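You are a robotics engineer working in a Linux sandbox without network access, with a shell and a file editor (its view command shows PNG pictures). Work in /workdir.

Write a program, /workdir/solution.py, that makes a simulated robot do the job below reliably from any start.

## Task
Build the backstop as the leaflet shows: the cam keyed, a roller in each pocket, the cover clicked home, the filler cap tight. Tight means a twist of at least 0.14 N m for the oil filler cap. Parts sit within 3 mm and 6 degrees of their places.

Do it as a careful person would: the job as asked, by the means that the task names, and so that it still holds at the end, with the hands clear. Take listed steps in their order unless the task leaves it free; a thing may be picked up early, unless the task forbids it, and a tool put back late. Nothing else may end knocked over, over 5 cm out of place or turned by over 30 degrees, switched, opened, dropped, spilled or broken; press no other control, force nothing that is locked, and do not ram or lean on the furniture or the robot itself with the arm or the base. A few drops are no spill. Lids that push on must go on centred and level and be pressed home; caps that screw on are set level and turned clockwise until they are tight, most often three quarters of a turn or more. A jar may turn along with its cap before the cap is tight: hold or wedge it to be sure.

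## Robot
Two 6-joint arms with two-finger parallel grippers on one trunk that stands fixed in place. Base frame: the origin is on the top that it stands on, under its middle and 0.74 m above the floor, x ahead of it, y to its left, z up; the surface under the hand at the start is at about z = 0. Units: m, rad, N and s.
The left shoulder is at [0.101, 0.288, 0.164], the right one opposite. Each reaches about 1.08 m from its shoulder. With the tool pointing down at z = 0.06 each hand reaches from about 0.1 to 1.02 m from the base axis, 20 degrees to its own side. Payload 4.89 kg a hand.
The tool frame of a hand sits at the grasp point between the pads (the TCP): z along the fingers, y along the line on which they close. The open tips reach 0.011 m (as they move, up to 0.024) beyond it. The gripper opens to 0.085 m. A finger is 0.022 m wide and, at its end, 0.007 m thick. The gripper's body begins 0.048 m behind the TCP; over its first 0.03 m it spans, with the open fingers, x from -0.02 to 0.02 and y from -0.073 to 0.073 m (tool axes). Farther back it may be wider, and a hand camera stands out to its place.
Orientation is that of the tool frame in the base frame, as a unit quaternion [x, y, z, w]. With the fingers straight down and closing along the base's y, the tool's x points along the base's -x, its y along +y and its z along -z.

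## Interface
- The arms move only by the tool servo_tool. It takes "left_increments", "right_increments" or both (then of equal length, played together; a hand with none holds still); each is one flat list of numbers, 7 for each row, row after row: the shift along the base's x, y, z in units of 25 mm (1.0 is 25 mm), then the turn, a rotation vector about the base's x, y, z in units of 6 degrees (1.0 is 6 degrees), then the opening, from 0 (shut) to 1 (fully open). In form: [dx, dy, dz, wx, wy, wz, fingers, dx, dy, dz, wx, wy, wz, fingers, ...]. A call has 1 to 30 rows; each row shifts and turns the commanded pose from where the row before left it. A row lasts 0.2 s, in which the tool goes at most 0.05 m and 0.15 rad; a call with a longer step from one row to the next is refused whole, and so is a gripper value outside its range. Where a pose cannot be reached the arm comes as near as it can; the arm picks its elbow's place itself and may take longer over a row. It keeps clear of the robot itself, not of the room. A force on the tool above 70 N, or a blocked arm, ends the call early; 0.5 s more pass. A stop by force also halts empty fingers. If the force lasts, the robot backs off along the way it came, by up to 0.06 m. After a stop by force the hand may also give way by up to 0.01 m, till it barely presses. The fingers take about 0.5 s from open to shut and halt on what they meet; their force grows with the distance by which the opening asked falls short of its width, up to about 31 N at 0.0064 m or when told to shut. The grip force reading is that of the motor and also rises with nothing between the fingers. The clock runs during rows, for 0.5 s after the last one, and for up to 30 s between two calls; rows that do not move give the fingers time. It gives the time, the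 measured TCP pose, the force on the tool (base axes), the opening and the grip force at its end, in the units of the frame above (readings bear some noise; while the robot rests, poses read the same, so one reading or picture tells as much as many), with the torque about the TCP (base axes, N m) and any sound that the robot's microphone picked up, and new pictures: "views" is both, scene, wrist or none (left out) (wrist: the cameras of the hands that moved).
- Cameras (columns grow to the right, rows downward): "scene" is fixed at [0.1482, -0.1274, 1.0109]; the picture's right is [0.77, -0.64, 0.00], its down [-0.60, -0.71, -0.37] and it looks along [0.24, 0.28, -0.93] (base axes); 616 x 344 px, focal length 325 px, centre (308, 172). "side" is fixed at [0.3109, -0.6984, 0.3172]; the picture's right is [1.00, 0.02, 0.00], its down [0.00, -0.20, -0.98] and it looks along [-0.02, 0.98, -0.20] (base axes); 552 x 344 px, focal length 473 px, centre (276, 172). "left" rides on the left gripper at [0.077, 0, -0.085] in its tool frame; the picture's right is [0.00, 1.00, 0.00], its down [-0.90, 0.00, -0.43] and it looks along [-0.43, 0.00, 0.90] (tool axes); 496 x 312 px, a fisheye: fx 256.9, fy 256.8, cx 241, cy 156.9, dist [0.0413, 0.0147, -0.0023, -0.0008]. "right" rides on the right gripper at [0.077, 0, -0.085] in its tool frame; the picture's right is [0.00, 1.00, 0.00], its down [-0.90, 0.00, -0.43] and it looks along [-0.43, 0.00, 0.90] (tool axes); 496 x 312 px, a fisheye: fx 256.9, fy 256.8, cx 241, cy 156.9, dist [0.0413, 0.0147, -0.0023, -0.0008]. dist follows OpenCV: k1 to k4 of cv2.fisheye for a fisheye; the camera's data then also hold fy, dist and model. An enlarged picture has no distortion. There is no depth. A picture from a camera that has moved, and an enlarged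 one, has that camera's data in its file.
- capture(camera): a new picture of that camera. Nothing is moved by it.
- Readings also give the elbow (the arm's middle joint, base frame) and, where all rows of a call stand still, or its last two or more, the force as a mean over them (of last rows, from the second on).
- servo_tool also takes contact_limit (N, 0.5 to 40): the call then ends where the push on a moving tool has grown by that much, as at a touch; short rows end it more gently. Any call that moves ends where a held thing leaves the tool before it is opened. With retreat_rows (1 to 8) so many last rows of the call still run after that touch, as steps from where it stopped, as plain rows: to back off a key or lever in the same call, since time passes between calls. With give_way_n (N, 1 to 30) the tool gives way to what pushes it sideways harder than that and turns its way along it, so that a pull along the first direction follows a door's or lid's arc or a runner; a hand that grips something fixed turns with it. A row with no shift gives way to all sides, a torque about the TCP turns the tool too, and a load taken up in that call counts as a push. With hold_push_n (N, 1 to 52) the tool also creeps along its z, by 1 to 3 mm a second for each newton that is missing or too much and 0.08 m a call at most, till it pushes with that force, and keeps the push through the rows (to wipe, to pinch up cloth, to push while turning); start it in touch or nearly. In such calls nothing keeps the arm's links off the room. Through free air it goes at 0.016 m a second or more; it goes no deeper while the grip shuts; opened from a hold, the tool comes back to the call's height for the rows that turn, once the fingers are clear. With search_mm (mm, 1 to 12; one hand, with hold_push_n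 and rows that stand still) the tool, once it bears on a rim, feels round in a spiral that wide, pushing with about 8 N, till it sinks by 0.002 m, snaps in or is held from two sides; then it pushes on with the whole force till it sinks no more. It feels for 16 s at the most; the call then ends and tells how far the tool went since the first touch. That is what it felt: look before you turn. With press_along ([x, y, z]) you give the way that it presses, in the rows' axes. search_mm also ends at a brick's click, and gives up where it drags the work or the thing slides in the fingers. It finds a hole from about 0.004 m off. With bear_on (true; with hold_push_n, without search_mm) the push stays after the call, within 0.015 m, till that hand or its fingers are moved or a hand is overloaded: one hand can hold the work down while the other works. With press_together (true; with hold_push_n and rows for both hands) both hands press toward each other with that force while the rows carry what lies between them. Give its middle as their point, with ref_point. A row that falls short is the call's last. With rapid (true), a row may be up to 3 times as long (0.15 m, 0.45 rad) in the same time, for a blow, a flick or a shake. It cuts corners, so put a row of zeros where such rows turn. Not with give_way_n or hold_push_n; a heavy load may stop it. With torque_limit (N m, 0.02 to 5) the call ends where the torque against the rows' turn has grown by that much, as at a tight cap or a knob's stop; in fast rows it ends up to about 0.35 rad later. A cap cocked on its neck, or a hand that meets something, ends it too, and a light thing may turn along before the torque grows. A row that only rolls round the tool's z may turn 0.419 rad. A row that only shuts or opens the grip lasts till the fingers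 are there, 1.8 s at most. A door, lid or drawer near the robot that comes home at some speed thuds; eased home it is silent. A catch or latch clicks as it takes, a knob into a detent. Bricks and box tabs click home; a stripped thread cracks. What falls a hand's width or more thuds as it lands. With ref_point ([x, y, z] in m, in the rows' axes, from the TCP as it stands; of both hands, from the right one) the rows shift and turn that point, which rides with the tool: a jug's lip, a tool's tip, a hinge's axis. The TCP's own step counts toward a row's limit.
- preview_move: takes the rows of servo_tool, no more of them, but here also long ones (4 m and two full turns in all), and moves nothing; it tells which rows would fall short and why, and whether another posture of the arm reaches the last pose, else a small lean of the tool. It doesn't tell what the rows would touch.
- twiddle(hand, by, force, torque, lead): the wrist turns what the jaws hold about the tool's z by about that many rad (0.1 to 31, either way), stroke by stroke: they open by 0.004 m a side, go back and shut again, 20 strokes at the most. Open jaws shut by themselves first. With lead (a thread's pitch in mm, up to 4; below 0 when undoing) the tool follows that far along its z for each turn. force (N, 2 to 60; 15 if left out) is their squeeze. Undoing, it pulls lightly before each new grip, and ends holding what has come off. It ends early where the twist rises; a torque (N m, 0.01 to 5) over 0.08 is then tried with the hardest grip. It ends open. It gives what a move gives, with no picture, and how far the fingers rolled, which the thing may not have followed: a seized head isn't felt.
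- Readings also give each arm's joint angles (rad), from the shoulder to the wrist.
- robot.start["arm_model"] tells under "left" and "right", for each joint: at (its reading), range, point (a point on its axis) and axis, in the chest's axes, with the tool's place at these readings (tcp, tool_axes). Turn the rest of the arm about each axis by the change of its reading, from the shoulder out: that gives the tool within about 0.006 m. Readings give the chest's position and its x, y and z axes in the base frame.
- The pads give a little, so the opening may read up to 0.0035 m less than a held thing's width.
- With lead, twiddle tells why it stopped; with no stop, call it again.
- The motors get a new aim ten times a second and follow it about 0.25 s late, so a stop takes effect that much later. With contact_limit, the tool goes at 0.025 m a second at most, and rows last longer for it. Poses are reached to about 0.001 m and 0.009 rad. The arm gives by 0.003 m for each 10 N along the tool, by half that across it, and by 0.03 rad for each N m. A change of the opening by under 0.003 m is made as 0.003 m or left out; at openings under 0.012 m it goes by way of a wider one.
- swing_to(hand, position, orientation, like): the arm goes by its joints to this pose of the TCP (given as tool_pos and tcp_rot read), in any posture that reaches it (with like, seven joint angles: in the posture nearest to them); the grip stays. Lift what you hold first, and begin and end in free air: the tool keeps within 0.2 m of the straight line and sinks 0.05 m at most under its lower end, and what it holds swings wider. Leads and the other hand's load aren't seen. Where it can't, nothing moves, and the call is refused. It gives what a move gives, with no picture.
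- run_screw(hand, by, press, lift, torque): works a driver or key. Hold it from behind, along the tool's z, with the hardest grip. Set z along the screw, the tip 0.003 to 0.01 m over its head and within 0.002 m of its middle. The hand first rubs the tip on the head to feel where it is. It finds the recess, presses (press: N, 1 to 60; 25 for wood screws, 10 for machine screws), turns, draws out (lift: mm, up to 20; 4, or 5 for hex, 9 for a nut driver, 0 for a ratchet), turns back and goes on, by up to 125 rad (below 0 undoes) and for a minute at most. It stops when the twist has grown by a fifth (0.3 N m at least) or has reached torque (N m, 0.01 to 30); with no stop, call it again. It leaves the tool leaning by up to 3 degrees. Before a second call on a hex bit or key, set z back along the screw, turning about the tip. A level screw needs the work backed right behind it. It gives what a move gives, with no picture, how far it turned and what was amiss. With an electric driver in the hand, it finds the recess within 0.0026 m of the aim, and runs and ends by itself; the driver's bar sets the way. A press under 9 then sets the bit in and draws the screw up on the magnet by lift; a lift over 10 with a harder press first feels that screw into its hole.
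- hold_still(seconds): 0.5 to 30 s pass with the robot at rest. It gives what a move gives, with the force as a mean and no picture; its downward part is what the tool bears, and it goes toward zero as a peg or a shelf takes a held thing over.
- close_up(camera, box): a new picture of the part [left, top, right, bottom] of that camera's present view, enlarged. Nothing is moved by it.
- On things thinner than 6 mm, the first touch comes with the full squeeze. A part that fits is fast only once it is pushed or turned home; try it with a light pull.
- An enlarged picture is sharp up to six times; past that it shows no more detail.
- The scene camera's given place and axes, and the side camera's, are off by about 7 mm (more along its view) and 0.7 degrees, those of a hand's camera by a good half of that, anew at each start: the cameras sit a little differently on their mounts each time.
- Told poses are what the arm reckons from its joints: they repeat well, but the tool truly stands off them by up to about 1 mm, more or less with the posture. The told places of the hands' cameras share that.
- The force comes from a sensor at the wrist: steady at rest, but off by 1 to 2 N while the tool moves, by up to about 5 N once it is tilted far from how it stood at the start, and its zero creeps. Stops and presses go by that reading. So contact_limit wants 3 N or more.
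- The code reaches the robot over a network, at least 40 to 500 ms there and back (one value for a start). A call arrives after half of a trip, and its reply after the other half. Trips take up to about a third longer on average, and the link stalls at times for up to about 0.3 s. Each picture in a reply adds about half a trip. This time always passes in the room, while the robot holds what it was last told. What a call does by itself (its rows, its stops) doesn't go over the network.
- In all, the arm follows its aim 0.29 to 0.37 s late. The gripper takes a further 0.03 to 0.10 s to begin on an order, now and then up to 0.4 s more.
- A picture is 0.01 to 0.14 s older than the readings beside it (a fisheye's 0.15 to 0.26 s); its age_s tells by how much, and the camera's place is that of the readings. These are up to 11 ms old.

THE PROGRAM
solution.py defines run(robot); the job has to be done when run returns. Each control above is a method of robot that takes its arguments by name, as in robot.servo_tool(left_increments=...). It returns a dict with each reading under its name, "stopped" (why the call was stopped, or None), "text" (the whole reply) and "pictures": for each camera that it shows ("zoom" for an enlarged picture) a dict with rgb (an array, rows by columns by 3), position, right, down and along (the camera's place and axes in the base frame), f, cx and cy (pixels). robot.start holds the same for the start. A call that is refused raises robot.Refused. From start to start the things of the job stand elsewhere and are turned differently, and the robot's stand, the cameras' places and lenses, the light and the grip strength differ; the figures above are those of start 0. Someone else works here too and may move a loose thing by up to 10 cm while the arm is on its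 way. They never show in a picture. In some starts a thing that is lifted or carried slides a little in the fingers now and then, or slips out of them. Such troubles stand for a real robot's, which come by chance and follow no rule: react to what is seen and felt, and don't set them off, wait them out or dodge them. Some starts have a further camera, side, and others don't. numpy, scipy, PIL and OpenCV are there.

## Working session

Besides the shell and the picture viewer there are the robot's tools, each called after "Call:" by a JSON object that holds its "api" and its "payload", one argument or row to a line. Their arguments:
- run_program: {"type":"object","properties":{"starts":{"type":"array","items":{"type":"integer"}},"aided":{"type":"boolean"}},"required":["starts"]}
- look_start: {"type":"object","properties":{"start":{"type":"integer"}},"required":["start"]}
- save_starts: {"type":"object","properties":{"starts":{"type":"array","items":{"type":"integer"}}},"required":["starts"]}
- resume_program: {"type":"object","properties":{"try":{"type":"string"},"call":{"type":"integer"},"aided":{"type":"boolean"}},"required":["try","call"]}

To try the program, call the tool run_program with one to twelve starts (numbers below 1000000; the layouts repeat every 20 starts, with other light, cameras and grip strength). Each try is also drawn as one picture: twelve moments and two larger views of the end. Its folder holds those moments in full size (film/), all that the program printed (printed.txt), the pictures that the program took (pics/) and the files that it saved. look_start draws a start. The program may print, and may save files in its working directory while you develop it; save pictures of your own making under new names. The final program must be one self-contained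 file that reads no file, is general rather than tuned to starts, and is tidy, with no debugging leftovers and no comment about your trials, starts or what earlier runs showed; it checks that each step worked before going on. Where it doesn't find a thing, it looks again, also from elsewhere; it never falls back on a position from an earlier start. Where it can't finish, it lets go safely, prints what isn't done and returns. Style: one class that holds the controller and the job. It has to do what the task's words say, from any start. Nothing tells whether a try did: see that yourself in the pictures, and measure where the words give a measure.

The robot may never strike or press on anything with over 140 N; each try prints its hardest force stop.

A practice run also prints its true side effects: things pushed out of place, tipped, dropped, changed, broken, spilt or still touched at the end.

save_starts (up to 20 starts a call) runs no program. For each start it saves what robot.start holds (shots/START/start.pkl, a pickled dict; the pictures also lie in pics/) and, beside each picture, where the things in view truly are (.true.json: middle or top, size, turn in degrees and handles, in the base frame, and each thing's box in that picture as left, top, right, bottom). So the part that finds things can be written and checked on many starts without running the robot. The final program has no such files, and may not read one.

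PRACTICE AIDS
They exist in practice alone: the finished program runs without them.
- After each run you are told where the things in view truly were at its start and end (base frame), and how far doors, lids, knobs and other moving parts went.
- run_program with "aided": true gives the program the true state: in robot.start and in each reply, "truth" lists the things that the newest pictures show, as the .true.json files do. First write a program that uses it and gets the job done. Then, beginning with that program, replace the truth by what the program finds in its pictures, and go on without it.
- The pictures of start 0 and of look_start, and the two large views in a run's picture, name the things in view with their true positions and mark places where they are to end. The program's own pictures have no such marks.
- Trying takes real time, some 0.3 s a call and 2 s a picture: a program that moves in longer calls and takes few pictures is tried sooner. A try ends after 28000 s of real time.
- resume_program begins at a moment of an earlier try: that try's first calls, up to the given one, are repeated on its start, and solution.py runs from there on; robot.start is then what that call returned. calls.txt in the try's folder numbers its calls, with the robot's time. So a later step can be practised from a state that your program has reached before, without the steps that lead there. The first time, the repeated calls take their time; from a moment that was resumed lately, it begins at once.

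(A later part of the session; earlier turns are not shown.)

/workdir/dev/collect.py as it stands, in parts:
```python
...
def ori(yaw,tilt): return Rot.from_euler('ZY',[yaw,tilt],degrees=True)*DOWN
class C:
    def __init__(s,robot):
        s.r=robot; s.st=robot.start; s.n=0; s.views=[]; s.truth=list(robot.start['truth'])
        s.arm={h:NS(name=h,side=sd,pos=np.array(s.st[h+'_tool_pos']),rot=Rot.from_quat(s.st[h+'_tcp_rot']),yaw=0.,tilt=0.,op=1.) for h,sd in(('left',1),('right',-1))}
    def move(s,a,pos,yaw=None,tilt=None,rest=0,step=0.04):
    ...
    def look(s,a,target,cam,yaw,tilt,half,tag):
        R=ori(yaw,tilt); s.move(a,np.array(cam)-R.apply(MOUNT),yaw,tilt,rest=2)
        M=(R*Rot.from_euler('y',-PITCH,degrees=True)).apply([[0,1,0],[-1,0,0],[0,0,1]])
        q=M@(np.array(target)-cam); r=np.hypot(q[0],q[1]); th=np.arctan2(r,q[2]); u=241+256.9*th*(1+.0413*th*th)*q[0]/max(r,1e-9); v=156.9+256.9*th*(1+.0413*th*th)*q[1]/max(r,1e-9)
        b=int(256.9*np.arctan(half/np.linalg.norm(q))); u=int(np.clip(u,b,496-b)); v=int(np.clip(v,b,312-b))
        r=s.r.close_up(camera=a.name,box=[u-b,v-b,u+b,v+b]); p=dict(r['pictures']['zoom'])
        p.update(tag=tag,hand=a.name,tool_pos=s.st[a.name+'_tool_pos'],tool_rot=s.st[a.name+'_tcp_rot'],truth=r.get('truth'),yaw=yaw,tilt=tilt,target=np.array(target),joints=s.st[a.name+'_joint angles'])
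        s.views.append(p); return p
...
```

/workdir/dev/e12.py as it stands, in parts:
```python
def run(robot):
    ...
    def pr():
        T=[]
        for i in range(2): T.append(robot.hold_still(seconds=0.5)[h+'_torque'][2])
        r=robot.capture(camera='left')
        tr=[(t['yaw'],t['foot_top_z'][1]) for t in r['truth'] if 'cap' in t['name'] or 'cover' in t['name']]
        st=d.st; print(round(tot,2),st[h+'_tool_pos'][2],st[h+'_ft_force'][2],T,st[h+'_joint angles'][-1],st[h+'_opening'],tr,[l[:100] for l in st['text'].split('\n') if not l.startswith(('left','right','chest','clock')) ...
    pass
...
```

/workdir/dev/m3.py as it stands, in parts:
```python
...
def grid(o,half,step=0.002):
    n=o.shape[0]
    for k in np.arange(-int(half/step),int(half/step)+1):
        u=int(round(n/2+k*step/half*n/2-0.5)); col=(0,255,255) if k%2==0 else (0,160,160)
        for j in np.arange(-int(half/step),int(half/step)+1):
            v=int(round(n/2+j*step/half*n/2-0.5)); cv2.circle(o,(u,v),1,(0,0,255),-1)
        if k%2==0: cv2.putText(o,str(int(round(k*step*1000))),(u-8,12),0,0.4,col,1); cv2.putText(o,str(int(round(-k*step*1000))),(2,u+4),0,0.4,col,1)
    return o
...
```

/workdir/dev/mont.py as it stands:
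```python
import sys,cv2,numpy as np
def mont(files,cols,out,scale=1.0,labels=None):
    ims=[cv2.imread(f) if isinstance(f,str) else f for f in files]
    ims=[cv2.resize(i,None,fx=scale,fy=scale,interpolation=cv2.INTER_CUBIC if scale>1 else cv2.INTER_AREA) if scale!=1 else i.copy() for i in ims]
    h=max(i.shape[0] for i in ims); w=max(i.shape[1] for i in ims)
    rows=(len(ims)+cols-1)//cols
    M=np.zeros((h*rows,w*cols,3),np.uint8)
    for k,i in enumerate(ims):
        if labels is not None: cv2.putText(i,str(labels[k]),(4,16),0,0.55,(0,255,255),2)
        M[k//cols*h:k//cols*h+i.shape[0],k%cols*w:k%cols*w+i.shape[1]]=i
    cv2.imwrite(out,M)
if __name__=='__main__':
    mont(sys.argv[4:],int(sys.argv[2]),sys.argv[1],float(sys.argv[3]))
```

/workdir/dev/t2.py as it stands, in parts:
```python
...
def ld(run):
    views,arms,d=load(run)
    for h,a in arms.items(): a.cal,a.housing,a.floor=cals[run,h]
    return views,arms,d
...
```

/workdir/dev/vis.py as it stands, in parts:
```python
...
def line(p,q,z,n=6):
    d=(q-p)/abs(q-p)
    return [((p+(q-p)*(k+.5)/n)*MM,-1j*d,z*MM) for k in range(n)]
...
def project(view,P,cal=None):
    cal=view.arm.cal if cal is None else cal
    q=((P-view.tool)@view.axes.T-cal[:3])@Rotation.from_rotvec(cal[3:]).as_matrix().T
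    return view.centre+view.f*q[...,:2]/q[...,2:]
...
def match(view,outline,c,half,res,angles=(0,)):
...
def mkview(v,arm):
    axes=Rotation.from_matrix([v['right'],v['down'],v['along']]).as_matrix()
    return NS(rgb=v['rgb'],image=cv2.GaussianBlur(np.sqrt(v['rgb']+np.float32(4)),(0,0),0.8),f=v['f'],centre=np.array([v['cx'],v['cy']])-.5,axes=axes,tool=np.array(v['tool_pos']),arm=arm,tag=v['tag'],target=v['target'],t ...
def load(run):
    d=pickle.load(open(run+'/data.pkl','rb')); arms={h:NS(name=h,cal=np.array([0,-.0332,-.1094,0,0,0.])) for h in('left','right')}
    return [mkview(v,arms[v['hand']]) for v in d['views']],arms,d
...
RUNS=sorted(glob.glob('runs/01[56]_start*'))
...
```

View /workdir/dev/a.png

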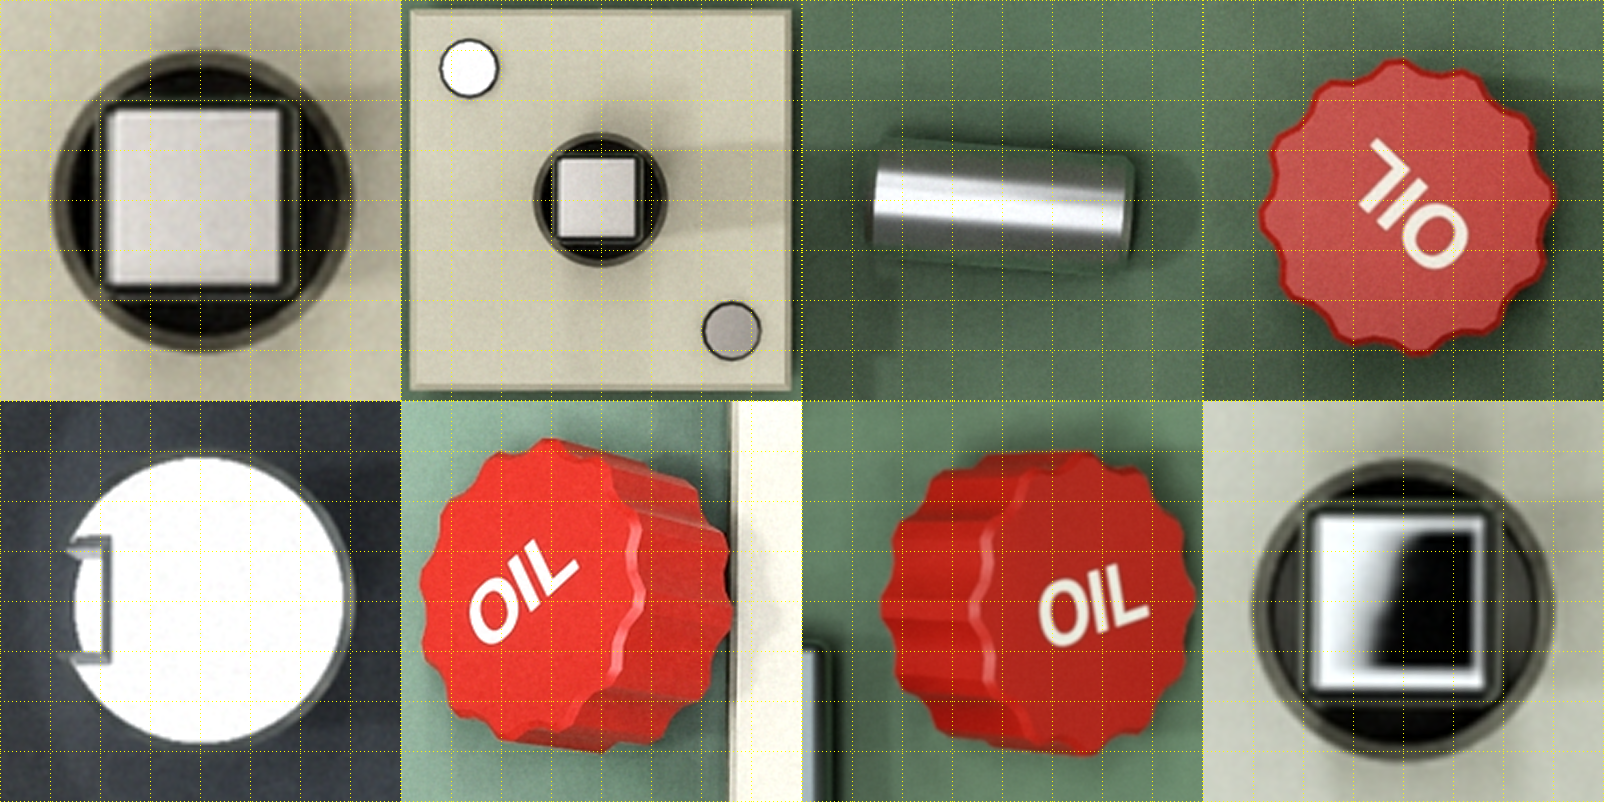

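```bash
cd /workdir; cat > dev/t4.py <<'E'
import sys; sys.path.insert(0,'dev')
from t2 import *
def chroma(v):
    L=np.log(cv2.GaussianBlur(v.rgb.astype(np.float32),(0,0),1.2)+6); return L[...,1]-L[...,0]+1j*(L[...,1]-L[...,2])
def matref(views):
    c=np.concatenate([chroma(v)[::8,::8].ravel() for v in views]); c=c[(c.real>0.04)&(c.imag>0.04)]
    return np.median(c.real)+1j*np.median(c.imag)
def matmask(v):
    r=chroma(v)/v.arm.mat
    return (r.real>0.55)&(r.real<1.9)&(abs(r.imag)<0.45)
if __name__=='__main__':
  ims=[]
  for run in RUNS:
    views,arms,d=ld(run)
    for a in arms.values(): a.mat=matref([v for v in views if v.tag=='survey' and v.arm is a]); print(run[-8:],np.round(a.mat,2),end=' ')
    print()
    if run[-3:] in('t17','103','t48','126'):
      for v in [v for v in views if v.tag=='survey']:
        i=v.rgb[...,::-1].copy(); m=matmask(v); i[m]=i[m]//2+np.array([100,0,100],np.uint8); ims.append(i)
  mont(ims,6,'dev/a.png',0.55)
E
python dev/t4.py
```

```text
_start27 (0.25+0.17j) _start27 (0.26+0.19j) 
_start38 (0.22+0.21j) _start38 (0.22+0.23j) 
start103 (0.18+0.13j) start103 (0.13+0.2j) 
start126 (0.28+0.15j) start126 (0.25+0.16j) 
start151 (0.18+0.21j) start151 (0.25+0.16j) 
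_start17 (0.18+0.17j) _start17 (0.21+0.13j) 
start173 (0.19+0.18j) start173 (0.19+0.19j) 
_start48 (0.18+0.17j) _start48 (0.2+0.14j) 
_start69 (0.23+0.21j) _start69 (0.18+0.25j) 
_start90 (0.16+0.21j) _start90 (0.19+0.19j) 
```

View /workdir/dev/a.png

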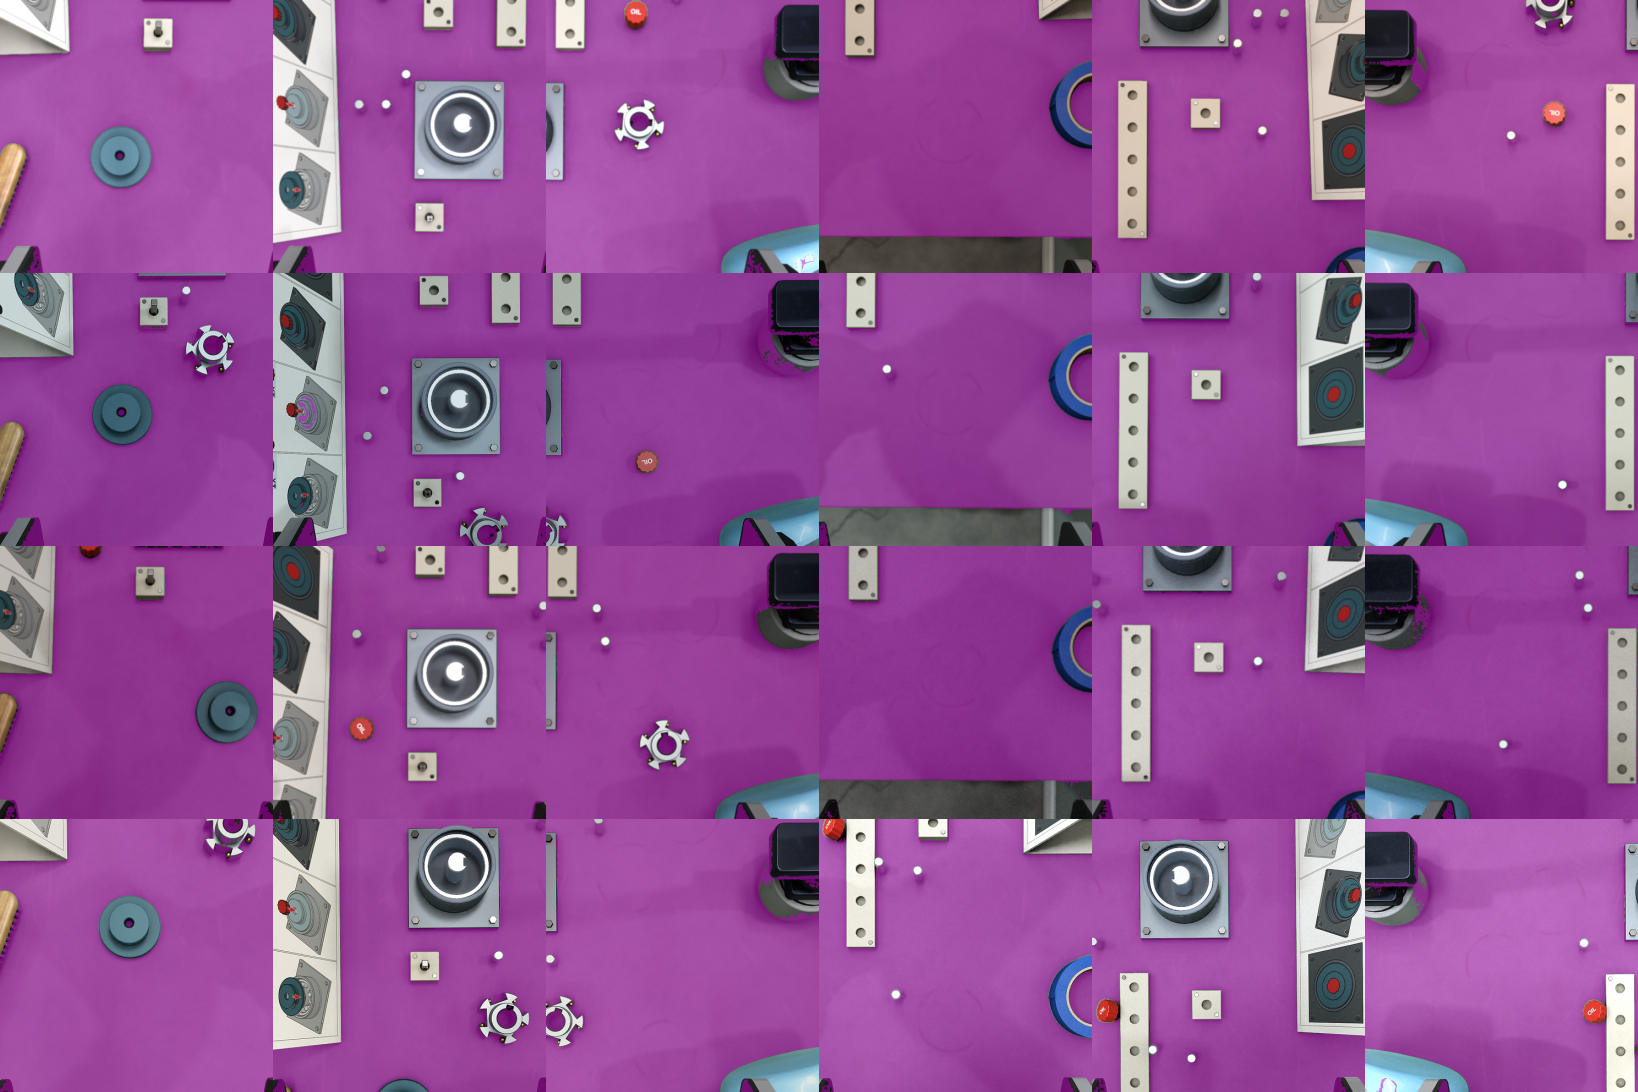

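```bash
cd /workdir; sed '/^def run/,$d' dev/collect.py > dev/cbase.py; cat > dev/e13.py <<'E'
def run(robot):
    c=C(robot); L,R=c.arm['left'],c.arm['right']
    for a in c.arm.values(): c.move(a,[a.pos[0],a.pos[1],0.36])
    for a in sorted(c.arm.values(),key=lambda a:-a.side*a.pos[1]): c.move(a,[0.42,0.5*a.side,0.36],0,0)
    def pv(a,tag,*poses):
        pos,rot=a.pos,a.rot; rows=[]; y0=a.yaw
        for p,yaw,tilt in poses:
            p=np.array(p); n=int(abs(yaw-y0)//90)+1; p0=pos
            for k in np.arange(1,n+1)/n:
                q=p0+(p-p0)*k; Rr=ori(y0+(yaw-y0)*k,tilt); rows+=[*(q-pos)/0.025,*(Rr*rot.inv()).as_rotvec(degrees=True)/6,0.3]; pos,rot=q,Rr
            y0=yaw
        r=robot.preview_move(**{a.name+'_increments':[float(x) for x in rows]}); print(tag,{k:v for k,v in r.items() if k!='pictures'})
    down=lambda x,y,yaw,z=0.042:(([x,y,0.2],yaw,0),([x,y,z],yaw,0))
    pv(R,'R a',*down(0.142,-0.293,0)); pv(R,'R b',*down(0.244,-0.374,90)); pv(R,'R b2',*down(0.244,-0.374,-120)); pv(R,'R c',*down(0.095,-0.145,90));pv(R,'R c2',*down(0.095,-0.145,-90))
    pv(L,'L a',*down(0.142,-0.293,-90)); pv(L,'L b',*down(0.244,-0.374,-120)); pv(L,'L cam',*down(0.075,0.119,60)); pv(L,'L cam2',*down(0.075,0.119,-120)); pv(L,'L pole',*down(0.03,0.0,-120))
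    pv(L,'L far',*down(0.5,-0.45,0)); pv(L,'L lim',*down(0.3,0.1,200))
    base=np.array([0.06,-0.42])
    for az in (-30,-60,-90,-120):
        c.move(R,[*(base+0.4*np.array([np.cos(np.radians(az)),np.sin(np.radians(az))])),0.36],az-20,0)
    print(c.st['right_joint angles'])
    pv(L,'L a',*down(0.142,-0.293,-90)); pv(L,'L b',*down(0.244,-0.374,-120)); pv(L,'L b2',*down(0.244,-0.374,0))
    out=[]
    c.move(L,[0.33,0.2,0.36],0,0); c.move(L,[0.3,-0.2,0.2],0,0); c.move(L,[0.3,-0.2,0.08],0,0)
    p=robot.start['pictures']['side']
    for yaw,op in((0,0.3),(-90,0.3),(-90,0.85),(-90,0)):
        L.op=op; c.move(L,L.pos,yaw,0,rest=4)
        q=np.array([p['right'],p['down'],p['along']])@(L.pos+[0,0,0.08]-p['position']); u=p['cx']+p['f']*q[0]/q[2]; v=p['cy']+p['f']*q[1]/q[2]; b=min(170,p['f']*0.14/q[2]); u=np.clip(u,b,p['rgb'].shape[1]-b); v=np.clip(v,b,p['rgb'].shape[0]-b)
        z=dict(robot.close_up(camera='side',box=[int(u-b),int(v-b),int(u+b),int(v+b)])['pictures']['zoom']); z['tool']=L.pos; z['opening']=c.st['left_opening']; out.append(z)
    pickle.dump(out,open('hand.pkl','wb'))
E
cat dev/cbase.py dev/e13.py > solution.py; python - <<'E'
import pickle
for s in (7,):
    p=pickle.load(open(f'/workdir/shots/{s}/start.pkl','rb'))['pictures']['side']; print(p['position'],p['along'])
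E
```

```text
[-0.2114 -1.0944  0.7213] [ 0.3567  0.8106 -0.4645]
```

Call:
{"api": "run_program", "payload": {
  "starts": [7],
  "aided": true
}}

```text
start 7: the program ran to its end; ended at 32 s after 34 calls; force stops 0; side effects: none; picture: runs/017_start7/film.png
truly, at the start (base frame, m): star cam middle [0.075, 0.119, 0.017], turned -58.0 degrees; black shaft key middle [0.33, 0.165, 0.022], turned -90.0 degrees; clutch roller middle [0.369, 0.213, 0.013], turned 39.0 degrees; clutch roller middle [0.383, -0.145, 0.013], turned 48.0 degrees; clutch roller middle [0.244, -0.374, 0.013], turned 94.0 degrees; backstop cover middle [0.398, 0.365, 0.014], turned 122.0 degrees; oil filler cap middle [0.333, -0.057, 0.012], turned 103.0 degrees; masking tape middle [0.54, -0.355, 0.013], turned -90.0 degrees; backstop leaflet middle [0.532, 0.021, 0.133], turned -90.0 degrees; wire brush middle [0.56, 0.445, 0.02], turned -110.0 degrees
truly, at the end (base frame, m): star cam middle [0.075, 0.119, 0.017], turned -58.0 degrees; black shaft key middle [0.33, 0.165, 0.022], turned -90.0 degrees; clutch roller middle [0.369, 0.213, 0.013], turned 39.0 degrees; clutch roller middle [0.383, -0.145, 0.013], turned 48.0 degrees; clutch roller middle [0.244, -0.374, 0.013], turned 94.0 degrees; backstop cover middle [0.398, 0.365, 0.014], turned 122.0 degrees; oil filler cap middle [0.333, -0.057, 0.012], turned 103.0 degrees; masking tape middle [0.54, -0.355, 0.013], turned -90.0 degrees; backstop leaflet middle [0.532, 0.021, 0.133], turned -90.0 degrees
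8, 0.036], 'yaw': -90.0, 'tilt': 0, 'foot_top_z': [0.004, 0.04]}, {'name': 'clutch roller', 'centre': [0.369, 0.213, 0.013], 'size': [0.012, 0.012, 0.026], 'yaw': 39.0, 'tilt': 0, 'foot_top_z': [0.0, 0.026]}, {'name': 'clutch roller', 'centre': [0.383, -0.145, 0.013], 'size': [0.012, 0.012, 0.026], 'yaw': 48.0, 'tilt': 0, 'foot_top_z': [0.0, 0.026]}, {'name': 'clutch roller', 'centre': [0.244, -0.374, 0.013], 'size': [0.012, 0.012, 0.026], 'yaw': 94.0, 'tilt': 0, 'foot_top_z': [0.0, 0.026]}, {'name': 'backstop cover', 'centre': [0.398, 0.365, 0.014], 'size': [0.084, 0.084, 0.027], 'yaw': 122.0, 'tilt': 0, 'foot_top_z': [0.0, 0.027]}, {'name': 'oil filler cap', 'centre': [0.333, -0.057, 0.012], 'size': [0.03, 0.03, 0.023], 'yaw': 103.0, 'tilt': 0, 'foot_top_z': [0.0, 0.023]}, {'name': 'wire brush', 'centre': [0.56, 0.445, 0.02], 'size': [0.266, 0.03, 0.04], 'yaw': -110.0, 'tilt': 0, 'foot_top_z': [0.0, 0.04], 'handles': [[0.586, 0.517, 0.033]]}]}
L b2 {'stopped': None, 'text': 'left hand would fall short: row 1 (row 1: the arm would meet the other arm; short by 0.033 m and 0.0 rad; another posture of the arm reaches the last pose)', 'left hand would fall short': 'row 1 (row 1: the arm would meet the other arm; short by 0.033 m and 0.0 rad; another posture of the arm reaches the last pose)', 'truth': [{'name': 'star cam', 'centre': [0.075, 0.119, 0.017], 'size': [0.069, 0.067, 0.034], 'yaw': -58.0, 'tilt': 0, 'foot_top_z': [0.0, 0.034]}, {'name': 'black shaft key', 'centre': [0.33, 0.165, 0.022], 'size': [0.008, 0.008, 0.036], 'yaw': -90.0, 'tilt': 0, 'foot_top_z': [0.004, 0.04]}, {'name': 'clutch roller', 'centre': [0.369, 0.213, 0.013], 'size': [0.012, 0.012, 0.026], 'yaw': 39.0, 'tilt': 0, 'foot_top_z': [0.0, 0.026]}, {'name': 'clutch roller', 'centre': [0.383, -0.145,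 0.013], 'size': [0.012, 0.012, 0.026], 'yaw': 48.0, 'tilt': 0, 'foot_top_z': [0.0, 0.026]}, {'name': 'clutch roller', 'centre': [0.244, -0.374, 0.013], 'size': [0.012, 0.012, 0.026], 'yaw': 94.0, 'tilt': 0, 'foot_top_z': [0.0, 0.026]}, {'name': 'backstop cover', 'centre': [0.398, 0.365, 0.014], 'size': [0.084, 0.084, 0.027], 'yaw': 122.0, 'tilt': 0, 'foot_top_z': [0.0, 0.027]}, {'name': 'oil filler cap', 'centre': [0.333, -0.057, 0.012], 'size': [0.03, 0.03, 0.023], 'yaw': 103.0, 'tilt': 0, 'foot_top_z': [0.0, 0.023]}, {'name': 'wire brush', 'centre': [0.56, 0.445, 0.02], 'size': [0.266, 0.03, 0.04], 'yaw': -110.0, 'tilt': 0, 'foot_top_z': [0.0, 0.04], 'handles': [[0.586, 0.517, 0.033]]}]}
```

```bash
cd /workdir; sed "s/, 'truth'.*//; s/', '\(left\|right\) hand .*//; s/{'stopped': None, 'text'://" runs/017_start7/printed.txt | cut -c1-420; python - <<'E'
import sys; sys.path.insert(0,'dev')
import pickle,numpy as np,cv2
from mont import mont
ims=[]
for k,p in enumerate(pickle.load(open('runs/017_start7/hand.pkl','rb'))):
    g=np.arange(-250,251)*0.0005; X,Z=np.meshgrid(g,0.1-g); P=p['tool']+np.stack([X,0*X,Z],-1)
    q=(P-p['position'])@np.array([p['right'],p['down'],p['along']]).T; uv=(np.array([p['cx'],p['cy']])+p['f']*q[...,:2]/q[...,2:]).astype(np.float32)
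    i=cv2.remap(p['rgb'][...,::-1].copy(),uv[...,0],uv[...,1],1); i=(255*(i/255.)**0.6).astype(np.uint8)
    i[10::40,::4]=(0,255,255); i[::4,10::40]=(0,255,255); i[450,:]=(0,0,255); i[:,250]=(0,0,255); ims.append(i)
mont(ims,4,'dev/a.png',0.85)
E
```

```text
R a  "right hand would fall short: row 1, 2 (row 1: the arm would meet the robot's body; short by 0.07 m and 0.0 rad; no clear posture reaches the last pose from here; it does with the tool turned by [-0.524, 0.0, 0.0] rad about the base axes)", 'right hand would fall short': "row 1, 2 (row 1: the arm would meet the robot's body; short by 0.07 m and 0.0 rad; no clear posture reaches the last pose from here; it does w
R b  "right hand would fall short: row 3 (row 3: the arm would meet the robot's body; short by 0.151 m and 0.0 rad; no clear posture reaches the last pose from here; it does with the tool turned by [-0.192, -0.192, 0.0] rad about the base axes)", 'right hand would fall short': "row 3 (row 3: the arm would meet the robot's body; short by 0.151 m and 0.0 rad; no clear posture reaches the last pose from here; it does wi
R b2  "right hand would fall short: row 2, 3 (row 2: the arm would meet the robot's body; short by 0.005 m and 0.035 rad; no clear posture reaches the last pose from here; it does with the tool turned by [0.14, 0.227, 0.0] rad about the base axes)", 'right hand would fall short': "row 2, 3 (row 2: the arm would meet the robot's body; short by 0.005 m and 0.035 rad; no clear posture reaches the last pose from here; it
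R c  'every row is in reach', 'every row is in reach': ''
R c2  'every row is in reach', 'every row is in reach': ''
L a  'left hand would fall short: row 2, 3 (row 2: the arm would meet the other arm; short by 0.116 m and 0.209 rad; no clear posture reaches the last pose from here)
L b  'left hand would fall short: row 2, 3 (row 2: the arm would meet the other arm; short by 0.096 m and 0.227 rad; no clear posture reaches the last pose from here; it does with the tool turned by [-0.14, 0.506, 0.0] rad about the base axes)
L cam  'every row is in reach', 'every row is in reach': ''
L cam2  'every row is in reach', 'every row is in reach': ''
L pole  "left hand would fall short: row 2, 3 (row 2: the arm would meet the robot's body; short by 0.006 m and 0.017 rad; no clear posture reaches the last pose from here)", 'left hand would fall short': "row 2, 3 (row 2: the arm would meet the robot's body; short by 0.006 m and 0.017 rad; no clear posture reaches the last pose from here)"
L far  'left hand would fall short: row 1, 2 (row 1: joint 3 at its end (1 is at the shoulder); short by 0.111 m and 0.0 rad; no clear posture reaches the last pose from here)
L lim  'left hand would fall short: row 3, 4 (row 3: joint 6 at its end (1 is at the shoulder); short by 0.098 m and 0.768 rad; another posture of the arm reaches the last pose)
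[-2.438, -0.274, 0.0, 1.772, 1.497, 1.571, 0.003]
L a  'every row is in reach', 'every row is in reach': ''
L b  'left hand would fall short: row 2 (row 2: the arm would meet the other arm; short by 0.033 m and 0.07 rad; another posture of the arm reaches the last pose)
L b2  'left hand would fall short: row 1 (row 1: the arm would meet the other arm; short by 0.033 m and 0.0 rad; another posture of the arm reaches the last pose)
```

View /workdir/dev/a.png

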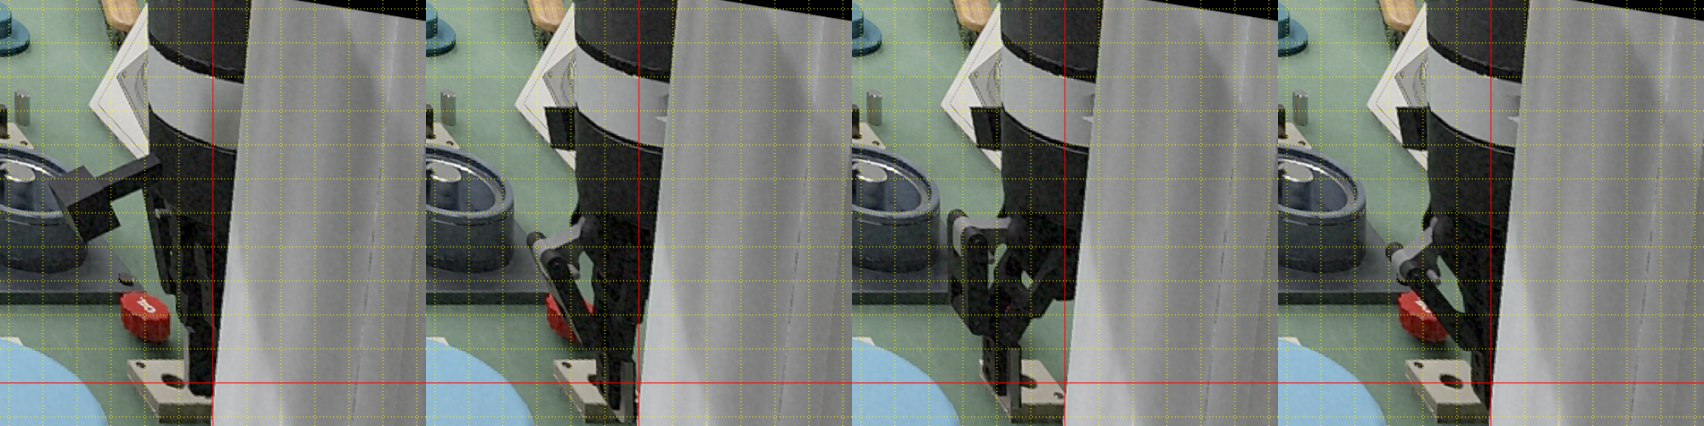

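```bash
cd /workdir; cat > dev/t5.py <<'E'
import sys,time; sys.path.insert(0,'dev')
from t4 import *
def box(a,b,z,n=6,m=None):
    m=m or n
    return line(a-1j*b,a+1j*b,z,m)+line(a+1j*b,-a+1j*b,z,n)+line(-a+1j*b,-a-1j*b,z,m)+line(-a-1j*b,a-1j*b,z,n)
SH={'cam':(arc(13.3,34)+arc(19.3,34),(0,),35,34),
 'cover':(arc(25.6,27)+arc(41.9,7)+arc(6.5,27,16),(0,),42,7),
 'roller':(arc(5.3,26,24),(0,),6,26),
 'lying':(box(12.7,6,7,10,5),np.arange(0,180,10),14,6),
 'block':(box(19,19,16,10)+arc(6.7,16,16),np.arange(0,90,6),27,16),
 'keyup':(box(3.6,3.6,40,5),np.arange(0,90,15),6,40),
 'keylying':(box(17.7,3.7,8,14,3),np.arange(0,180,6),19,8),
 'housing':(RACE,(0,),90,10)}
def spot(v,name,c,half,res,thr):
    o,ang,R,z=SH[name]; S,grid,A=match(v,o,c,half,res,ang); out=[]
    pk=(S>=cv2.dilate(S.astype(np.float32),np.ones((15,15)))-1e-6)&(S>thr)
    for i,j in zip(*np.nonzero(pk)):
        uv=project(v,xyz(grid[i,j]+(R+4)*MM*np.exp(1j*np.radians(np.arange(0,360,10))),z*MM)).astype(np.float32)
        m=cv2.remap(v.mat,uv[None,:,0],uv[None,:,1],0,borderMode=cv2.BORDER_CONSTANT).mean()
        out.append((S[i,j],m,grid[i,j],A[i,j]))
    return out
if __name__=='__main__':
  R={k:([],[]) for k in SH}
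  for run in RUNS:
    views,arms,d=ld(run)
    for a in arms.values(): a.mat=matref([v for v in views if v.tag=='survey' and v.arm is a])
    T={'cam':'cam','cover':'cover','roller':'roller','lying':'roller','block':'key','keyup':'key','keylying':'none'}
    for name in SH:
        tr=[complex(*t['centre'][:2]) for t in d['truth'] if name in T and T[name] in t['name'] and (t['tilt']>45)==(name=='lying')] if name!='housing' else [complex(*d['H'][:2])]
        best=[(0,0)]*len(tr)
        for v in views:
            if v.tag!='survey': continue
            v.mat=matmask(v).astype(np.float32)
            for s,m,c,a in spot(v,name,complex(*v.target[:2]),0.2,0.0008,0.3):
                k=[i for i,t in enumerate(tr) if abs(t-c)<0.008]
                if k: best[k[0]]=max(best[k[0]],(round(float(s),2),round(float(m),2)))
                elif m>0.3: R[name][1].append((round(float(s),2),round(float(m),2),run[-3:],np.round(c,2)))
        R[name][0].extend([(b,run[-3:]) for b in best])
  for k,(t,f) in R.items(): print(k,'TRUE worst',sorted(t)[:6],'min ring',min([x[0][1] for x in t if x[0][0]>0]+[1]),'\n   FALSE',len(f),[(a,b,c,complex(d)) for a,b,c,d in sorted(f,key=lambda x:-x[0])[:5]])
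E
time python dev/t5.py
```

```text
cam TRUE worst [((0.78, 1.0), '103'), ((0.82, 1.0), 't38'), ((0.83, 0.72), 't90'), ((0.83, 0.97), 't27'), ((0.84, 0.92), '126'), ((0.84, 1.0), '151')] min ring 0.72 
   FALSE 206 [(0.69, 1.0, 't17', (0.51+0.16j)), (0.69, 0.83, 't69', (0.47+0.17j)), (0.68, 0.69, '103', (0.23-0.05j)), (0.65, 1.0, '151', (0.45-0.13j)), (0.65, 1.0, 't90', (0.26+0.14j))]
cover TRUE worst [((0.5, 0.58), '151'), ((0.89, 1.0), 't38'), ((0.9, 1.0), 't17'), ((0.91, 1.0), '103'), ((0.91, 1.0), '126'), ((0.91, 1.0), '173')] min ring 0.58 
   FALSE 67 [(0.44, 0.33, 't27', (0.54-0.37j)), (0.42, 0.42, '151', (0.58-0.37j)), (0.39, 0.69, 't90', (0.37-0.01j)), (0.38, 1.0, 't27', (0.07+0.13j)), (0.38, 1.0, 't27', (0.08+0.12j))]
roller TRUE worst [((0, 0), 't27'), ((0, 0), 't27'), ((0.9, 1.0), 't48'), ((0.91, 0.64), 't48'), ((0.91, 1.0), 't48'), ((0.94, 1.0), '126')] min ring 0.64 
   FALSE 870 [(0.85, 0.33, 't38', (0.44-0.05j)), (0.83, 0.33, 't69', (0.44+0.04j)), (0.82, 0.36, 't48', (0.44-0.05j)), (0.81, 0.33, 't38', (0.34-0.05j)), (0.77, 0.53, 't69', (0.46+0.04j))]
lying TRUE worst [((0.69, 1.0), 't38')] min ring 1.0 
   FALSE 3840 [(0.74, 0.53, 't27', (0.07+0.15j)), (0.73, 0.58, '151', (0.25+0.16j)), (0.73, 0.5, 't48', (0.33+0.16j)), (0.71, 0.47, 't38', (0.21+0.13j)), (0.71, 0.56, '126', (0.34+0.24j))]
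block TRUE worst [((0.89, 0.94), '151'), ((0.89, 1.0), 't27'), ((0.91, 1.0), 't38'), ((0.92, 1.0), 't48'), ((0.93, 1.0), '103'), ((0.94, 1.0), '126')] min ring 0.94 
   FALSE 555 [(0.97, 1.0, '126', (0.42-0.07j)), (0.97, 1.0, '151', (0.37-0.12j)), (0.97, 1.0, '173', (0.42-0.07j)), (0.97, 0.75, 't90', (0.42-0.06j)), (0.96, 1.0, 't27', (0.32-0.11j))]
keyup TRUE worst [((0.44, 0.0), 't38'), ((0.45, 0.25), 't17'), ((0.46, 0.0), '103'), ((0.46, 0.0), 't27'), ((0.46, 0.28), '126'), ((0.47, 0.25), 't90')] min ring 0.0 
   FALSE 781 [(0.67, 0.53, 't90', (0.36+0.02j)), (0.66, 0.42, 't90', (0.38-0.01j)), (0.61, 0.53, '173', (0.36+0.23j)), (0.61, 0.56, 't90', (0.35-0.02j)), (0.6, 1.0, 't17', (0.26+0.05j))]
keylying TRUE worst [] min ring 1 
   FALSE 4705 [(0.8, 0.67, 't90', (0.43+0.24j)), (0.79, 0.64, '103', (0.43+0.24j)), (0.78, 0.67, 't69', (0.43+0.24j)), (0.77, 0.64, 't17', (0.43+0.24j)), (0.77, 0.67, '173', (0.43+0.24j))]
housing TRUE worst [((0.98, 0.75), '151'), ((0.98, 0.81), 't48'), ((0.98, 0.92), 't90'), ((0.98, 1.0), '126'), ((0.98, 1.0), '173'), ((0.98, 1.0), 't38')] min ring 0.69 
   FALSE 115 [(0.97, 0.69, '151', (0.58-0.36j)), (0.96, 1.0, 't27', (0.54-0.36j)), (0.71, 1.0, 't90', (0.49+0.41j)), (0.7, 1.0, 't27', (0.4+0.37j)), (0.7, 1.0, '103', (0.48+0.39j))]
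real	2m23.843s
user	2m23.715s
sys	0m1.292s
```

```bash
cd /workdir; cat > dev/main.py <<'E'
"""Build the backstop: star cam, shaft key, five rollers, cover and oil filler cap.

Places on the bench are complex numbers x + iy in the base frame, heights count from the mat,
lengths are in metres and angles in degrees. Everything is found with the hand cameras, which are
first calibrated on the empty housing.
"""
from collections import namedtuple
from types import SimpleNamespace

import cv2
import numpy as np
from scipy import ndimage
from scipy.optimize import least_squares
from scipy.spatial.transform import Rotation

MM = 0.001

# At yaw 0 the camera is on the -x side and the fingers close along y. A tilt turns the tool about
# the closing line; a positive one raises the camera.
Pose = namedtuple("Pose", "at z yaw tilt", defaults=(0.0,))


def turn(angle):
    """The unit vector at this angle; a product with it turns a place by the angle."""
    return np.exp(1j * np.radians(angle))


def wrap(angle, around=0.0, period=360.0):
    """The equivalent angle that lies nearest to `around`."""
    return (angle - around + period / 2) % period - period / 2 + around


def xyz(at, z):
    return np.stack(np.broadcast_arrays(np.real(at), np.imag(at), np.real(z)), axis=-1)


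def orientation(pose):
    return Rotation.from_euler("ZYY", [pose.yaw, pose.tilt, 180], degrees=True) if False else \
        Rotation.from_euler("ZY", [pose.yaw, pose.tilt + 180], degrees=True)


# An outline is an array of edge points, one (place, normal, height) to a row, given here in mm.
def arc(radius, z, count=48, first=0.0, last=360.0):
    normals = turn(first + (np.arange(count) + 0.5) / count * (last - first))
    return np.c_[radius * MM * normals, normals, np.full(count, z * MM)]


def lines(corners, z, count=6):
    along = (np.arange(count) + 0.5) / count
    return np.vstack([np.c_[(a + (b - a) * along) * MM, np.full(count, 1j * (a - b) / abs(a - b)),
                            np.full(count, z * MM)] for a, b in zip(corners, corners[1:])])


def square(half, z, count=6):
    return lines([half * (1 + 1j) * 1j ** k for k in range(5)], z, count)


def turned(outline, angle):
    return outline * [turn(angle), turn(angle), 1]


class BackstopBuilder:
    # The robot.
    FULL_OPENING = 85 * MM
    CAMERA_PITCH = 25.4          # the tilt at which the hand camera looks straight down
    YAW_RANGE = 160.0            # each way from the middle of the last joint
    CELL = 2 * MM                # of the map of the bench
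    MAP_CORNER, MAP_SHAPE = -0.1 - 0.7j, (450, 700)

    # The housing, with the angles counted from the keyway.
    RACE = np.vstack([arc(35.9, 44.5, 60), arc(40.2, 44.5, 60)])
    HOUSING = np.vstack([RACE, arc(11.35, 56, 40)])
    SHAFT_KEYWAY = lines([10.0 + 5.1j, 7.1 + 5.1j, 7.1 - 5.1j, 10.0 - 5.1j], 56)
    KEY_SEAT = 12.2 * MM
    POCKETS = (36, 108, 180, 252, 324)
    ROLLER_SEAT = (28.55 - 1.0j) * MM

    # The parts as seen from above.
    CAM_HUB = np.vstack([arc(19.3, 34), arc(13.3, 34, 40, 25, 335)])
    CAM_KEYWAY = lines([13 - 4.9j, 17.4 - 4.9j, 17.4 + 4.9j, 13 + 4.9j], 34, 8)
    CAM_LOBE = np.vstack([lines([22.5 - 13.5j, 30 - 13.5j], 18), lines([22.5 + 10.9j, 31 + 10.9j], 18),
                          arc(33.7, 18, 6, 21, 46)])
    CAM = np.vstack([CAM_HUB, CAM_KEYWAY, *map(turned, [CAM_LOBE] * 5, POCKETS)])
    COVER = np.vstack([arc(6.3, 27, 24), arc(25.6, 27), arc(41.9, 7)])
    KEY_BLOCK = np.vstack([square(19, 16, 10), arc(6.7, 16, 16)])
    KEY_TOP = square(3.5, 40, 8)
    ROLLER_TOP = arc(5.2, 26, 32)

    # width: where the fingers take it; play: how much wider they open; grasp: the height of the
    # TCP over its foot; radius: of its footprint.
    PARTS = {
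        "cam": SimpleNamespace(width=40 * MM, play=14 * MM, grasp=43 * MM, radius=35 * MM),
        "key": SimpleNamespace(width=8 * MM, play=12 * MM, grasp=51 * MM, radius=6 * MM),
        "roller": SimpleNamespace(width=12 * MM, play=10 * MM, grasp=42 * MM, radius=6 * MM),
        "cover": SimpleNamespace(width=53 * MM, play=15 * MM, grasp=33 * MM, radius=42 * MM),
        "cap": SimpleNamespace(width=29 * MM, play=12 * MM, grasp=35 * MM, radius=15 * MM),
    }

    def __init__(self, robot):
        self.robot = robot
        self.state = robot.start
        self.arms = [self.make_arm("left", 1), self.make_arm("right", -1)]
        self.free = np.zeros(self.MAP_SHAPE, bool)        # cells seen to be bare mat
        self.leaflet = np.full(self.MAP_SHAPE[1], 0.6)    # x of the leaflet's foot for each y
        self.housing = None
        self.keyway = None
        self.stack = 56 * MM                              # the height of the assembly so far
        self.sightings = []

    def make_arm(self, name, side):
        camera = self.state["pictures"][name]
        axes = np.array([camera["right"], camera["down"], camera["along"]])
        mount = axes @ (camera["position"] - self.state[name + "_tool_pos"])
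        arm = SimpleNamespace(name=name, side=side, lens=camera, mount=np.r_[mount, 0, 0, 0],
                              base=complex(*self.state["arm_model"][name]["point"][0][:2]),
                              opening=self.FULL_OPENING, floor=0.0, housing=None, mat=None,
                              load=None, stowed=False)
        self.take_readings(arm)
        return arm

    # ------------------------------------------------------------------ moving

    def reading(self, arm, name):
        return np.array(self.state[f"{arm.name}_{name}"])

    def heading(self, arm, at):
        """The yaw at which the last joint is in its middle when the tool is over this place."""
        reach = at - arm.base
        return np.degrees(np.angle(reach) + arm.side * np.arcsin(min(1.0, 0.133 / abs(reach))))

    def measured(self, arm):
        x, y, z = self.reading(arm, "tool_pos")
        axes = Rotation.from_quat(self.reading(arm, "tcp_rot")).as_matrix()
        yaw = wrap(np.degrees(np.arctan2(-axes[0, 1], axes[1, 1])), self.heading(arm, x + 1j * y))
        return Pose(x + 1j * y, z - arm.floor, yaw, np.degrees(np.arctan2(axes[2, 0], -axes[2, 2])))

    def take_readings(self, arm):
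        """Take the measured pose as the commanded one, as the robot does after a stop."""
        arm.pose = self.measured(arm)
        arm.aim = self.reading(arm, "tool_pos"), Rotation.from_quat(self.reading(arm, "tcp_rot"))

    @staticmethod
    def between(start, goal, step, swing):
        """Poses on the straight way to the goal, at most `step` metres and `swing` degrees apart."""
        way = np.hypot(abs(goal.at - start.at), goal.z - start.z) / step
        angle = np.hypot(goal.yaw - start.yaw, goal.tilt - start.tilt) / swing
        count = int(max(way, angle)) + 1
        return [Pose(*(a + (b - a) * k / count for a, b in zip(start, goal))) for k in range(1, count + 1)]

    def rows(self, arm, poses):
        """The increments that lead through the poses, and the aim that they leave."""
        position, rotation = arm.aim
        rows = []
        for pose in poses:
            goal = xyz(pose.at, pose.z + arm.floor), orientation(pose)
            rows += [*(goal[0] - position) / 0.025, *(goal[1] * rotation.inv()).as_rotvec(degrees=True) / 6,
                     arm.opening / self.FULL_OPENING]
            position, rotation = goal
        return {arm.name + "_increments": [float(value) for value in rows]}, (position, rotation)

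    def move(self, arm, *waypoints, step=0.04, swing=7.0, **limits):
        """Go through the waypoints in straight lines. Tells whether the move was stopped."""
        poses = []
        for start, goal in zip((arm.pose,) + waypoints, waypoints):
            poses += self.between(start, goal, step, swing)
        for first in range(0, len(poses), 30):
            batch = poses[first:first + 30]
            rows, arm.aim = self.rows(arm, batch)
            arm.pose = batch[-1]
            self.state = self.robot.servo_tool(**rows, **limits)
            if self.state["stopped"]:
                self.take_readings(arm)
                return True
        return False

    def shift(self, arm, rise=0.0, yaw=0.0, **options):
        return self.move(arm, arm.pose._replace(z=arm.pose.z + rise, yaw=arm.pose.yaw + yaw), **options)

    def grip(self, arm, opening):
        arm.opening = opening
        self.move(arm, arm.pose)

    def settle(self, arm):
        """Wait till the hand is at rest in free air, and make sure that it is where it was sent."""
        for _ in range(5):
            before = self.reading(arm, "tool_pos")
            self.state = self.robot.hold_still(seconds=0.5)
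            if np.linalg.norm(self.reading(arm, "tool_pos") - before) < 0.4 * MM:
                break
        miss = self.reading(arm, "tool_pos") - arm.aim[0]
        if np.linalg.norm(miss) > 4 * MM:
            self.take_readings(arm)
            raise RuntimeError(f"the {arm.name} arm fell short")
        arm.aim = arm.aim[0] + 0.2 * miss, arm.aim[1]

    def lower(self, arm, z, force):
        """Go down to this height unless something bears first. Gives the height reached."""
        self.move(arm, arm.pose._replace(z=z), step=4 * MM, contact_limit=force)
        return self.measured(arm).z

    # ------------------------------------------------------------------ planning

    def cells(self, at):
        index = (at - self.MAP_CORNER) / self.CELL
        return (np.clip(np.rint(index.real), 0, self.MAP_SHAPE[0] - 1).astype(int),
                np.clip(np.rint(index.imag), 0, self.MAP_SHAPE[1] - 1).astype(int))

    def places(self):
        rows, columns = np.indices(self.MAP_SHAPE)
        return self.MAP_CORNER + (rows + 1j * columns) * self.CELL

    def hand_balls(self, arm, pose, opening):
        """The hand, its load and the wrist at this pose as balls: centres and radii."""
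        half = opening / 2
        tip = np.interp(opening, [0.012, 0.04, 0.052, 0.085], [0.024, 0.0223, 0.0203, 0.011])
        fingers = [(0.007, half + 0.004, tip - 0.004, 0.004), (0.005, half + 0.007, tip - 0.018, 0.007),
                   (0.004, half + 0.011, tip - 0.040, 0.012), (0.005, min(half + 0.03, 0.058), -0.05, 0.015),
                   (0.005, 0.055, -0.08, 0.016)]
        balls = [(a * x, b * y, z, r) for x, y, z, r in fingers for a in (-1, 0, 1) for b in (-1, 1)]
        balls += [(0, 0, z, 0.042) for z in (-0.11, -0.14, -0.17)]
        balls += [(0.078, 0, -0.1, 0.023), (0, 0, -0.21, 0.055), (0, 0, -0.25, 0.06)]
        if arm.load:
            part = arm.load.part
            balls += [(edge.real, edge.imag, part.grasp, 0) for edge in part.radius * turn(np.arange(8) * 45)]
        balls = np.array(balls)
        rotation = orientation(pose)
        centres = xyz(pose.at, pose.z) + rotation.apply(balls[:, :3])
        wrist = xyz(pose.at, pose.z) + rotation.apply([0, 0, -0.242])
        across = xyz(1j * turn(self.heading(arm, complex(*wrist[:2]))), 0)
        back = np.cross(across, rotation.apply([0, 0, 1]))
        joint = wrist + 0.1 * back / np.linalg.norm(back)
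        return np.vstack([centres, joint, joint + 0.133 * arm.side * across]), np.r_[balls[:, 3], 0.055, 0.06]

    def clearance(self, arm, pose, opening, room=None):
        """How far the hand stays from everything. `room` maps the distance to the things on the
        mat; without it the whole bench counts as covered."""
        def gap(beside, above):
            return np.where((beside > 0) & (above > 0), np.hypot(beside, above), np.maximum(beside, above))

        centres, radii = self.hand_balls(arm, pose, opening)
        at, z = centres[:, 0] + 1j * centres[:, 1], centres[:, 2]
        cells = self.cells(at)
        gaps = [gap(-1.0 if room is None else room[cells], z - 0.04),
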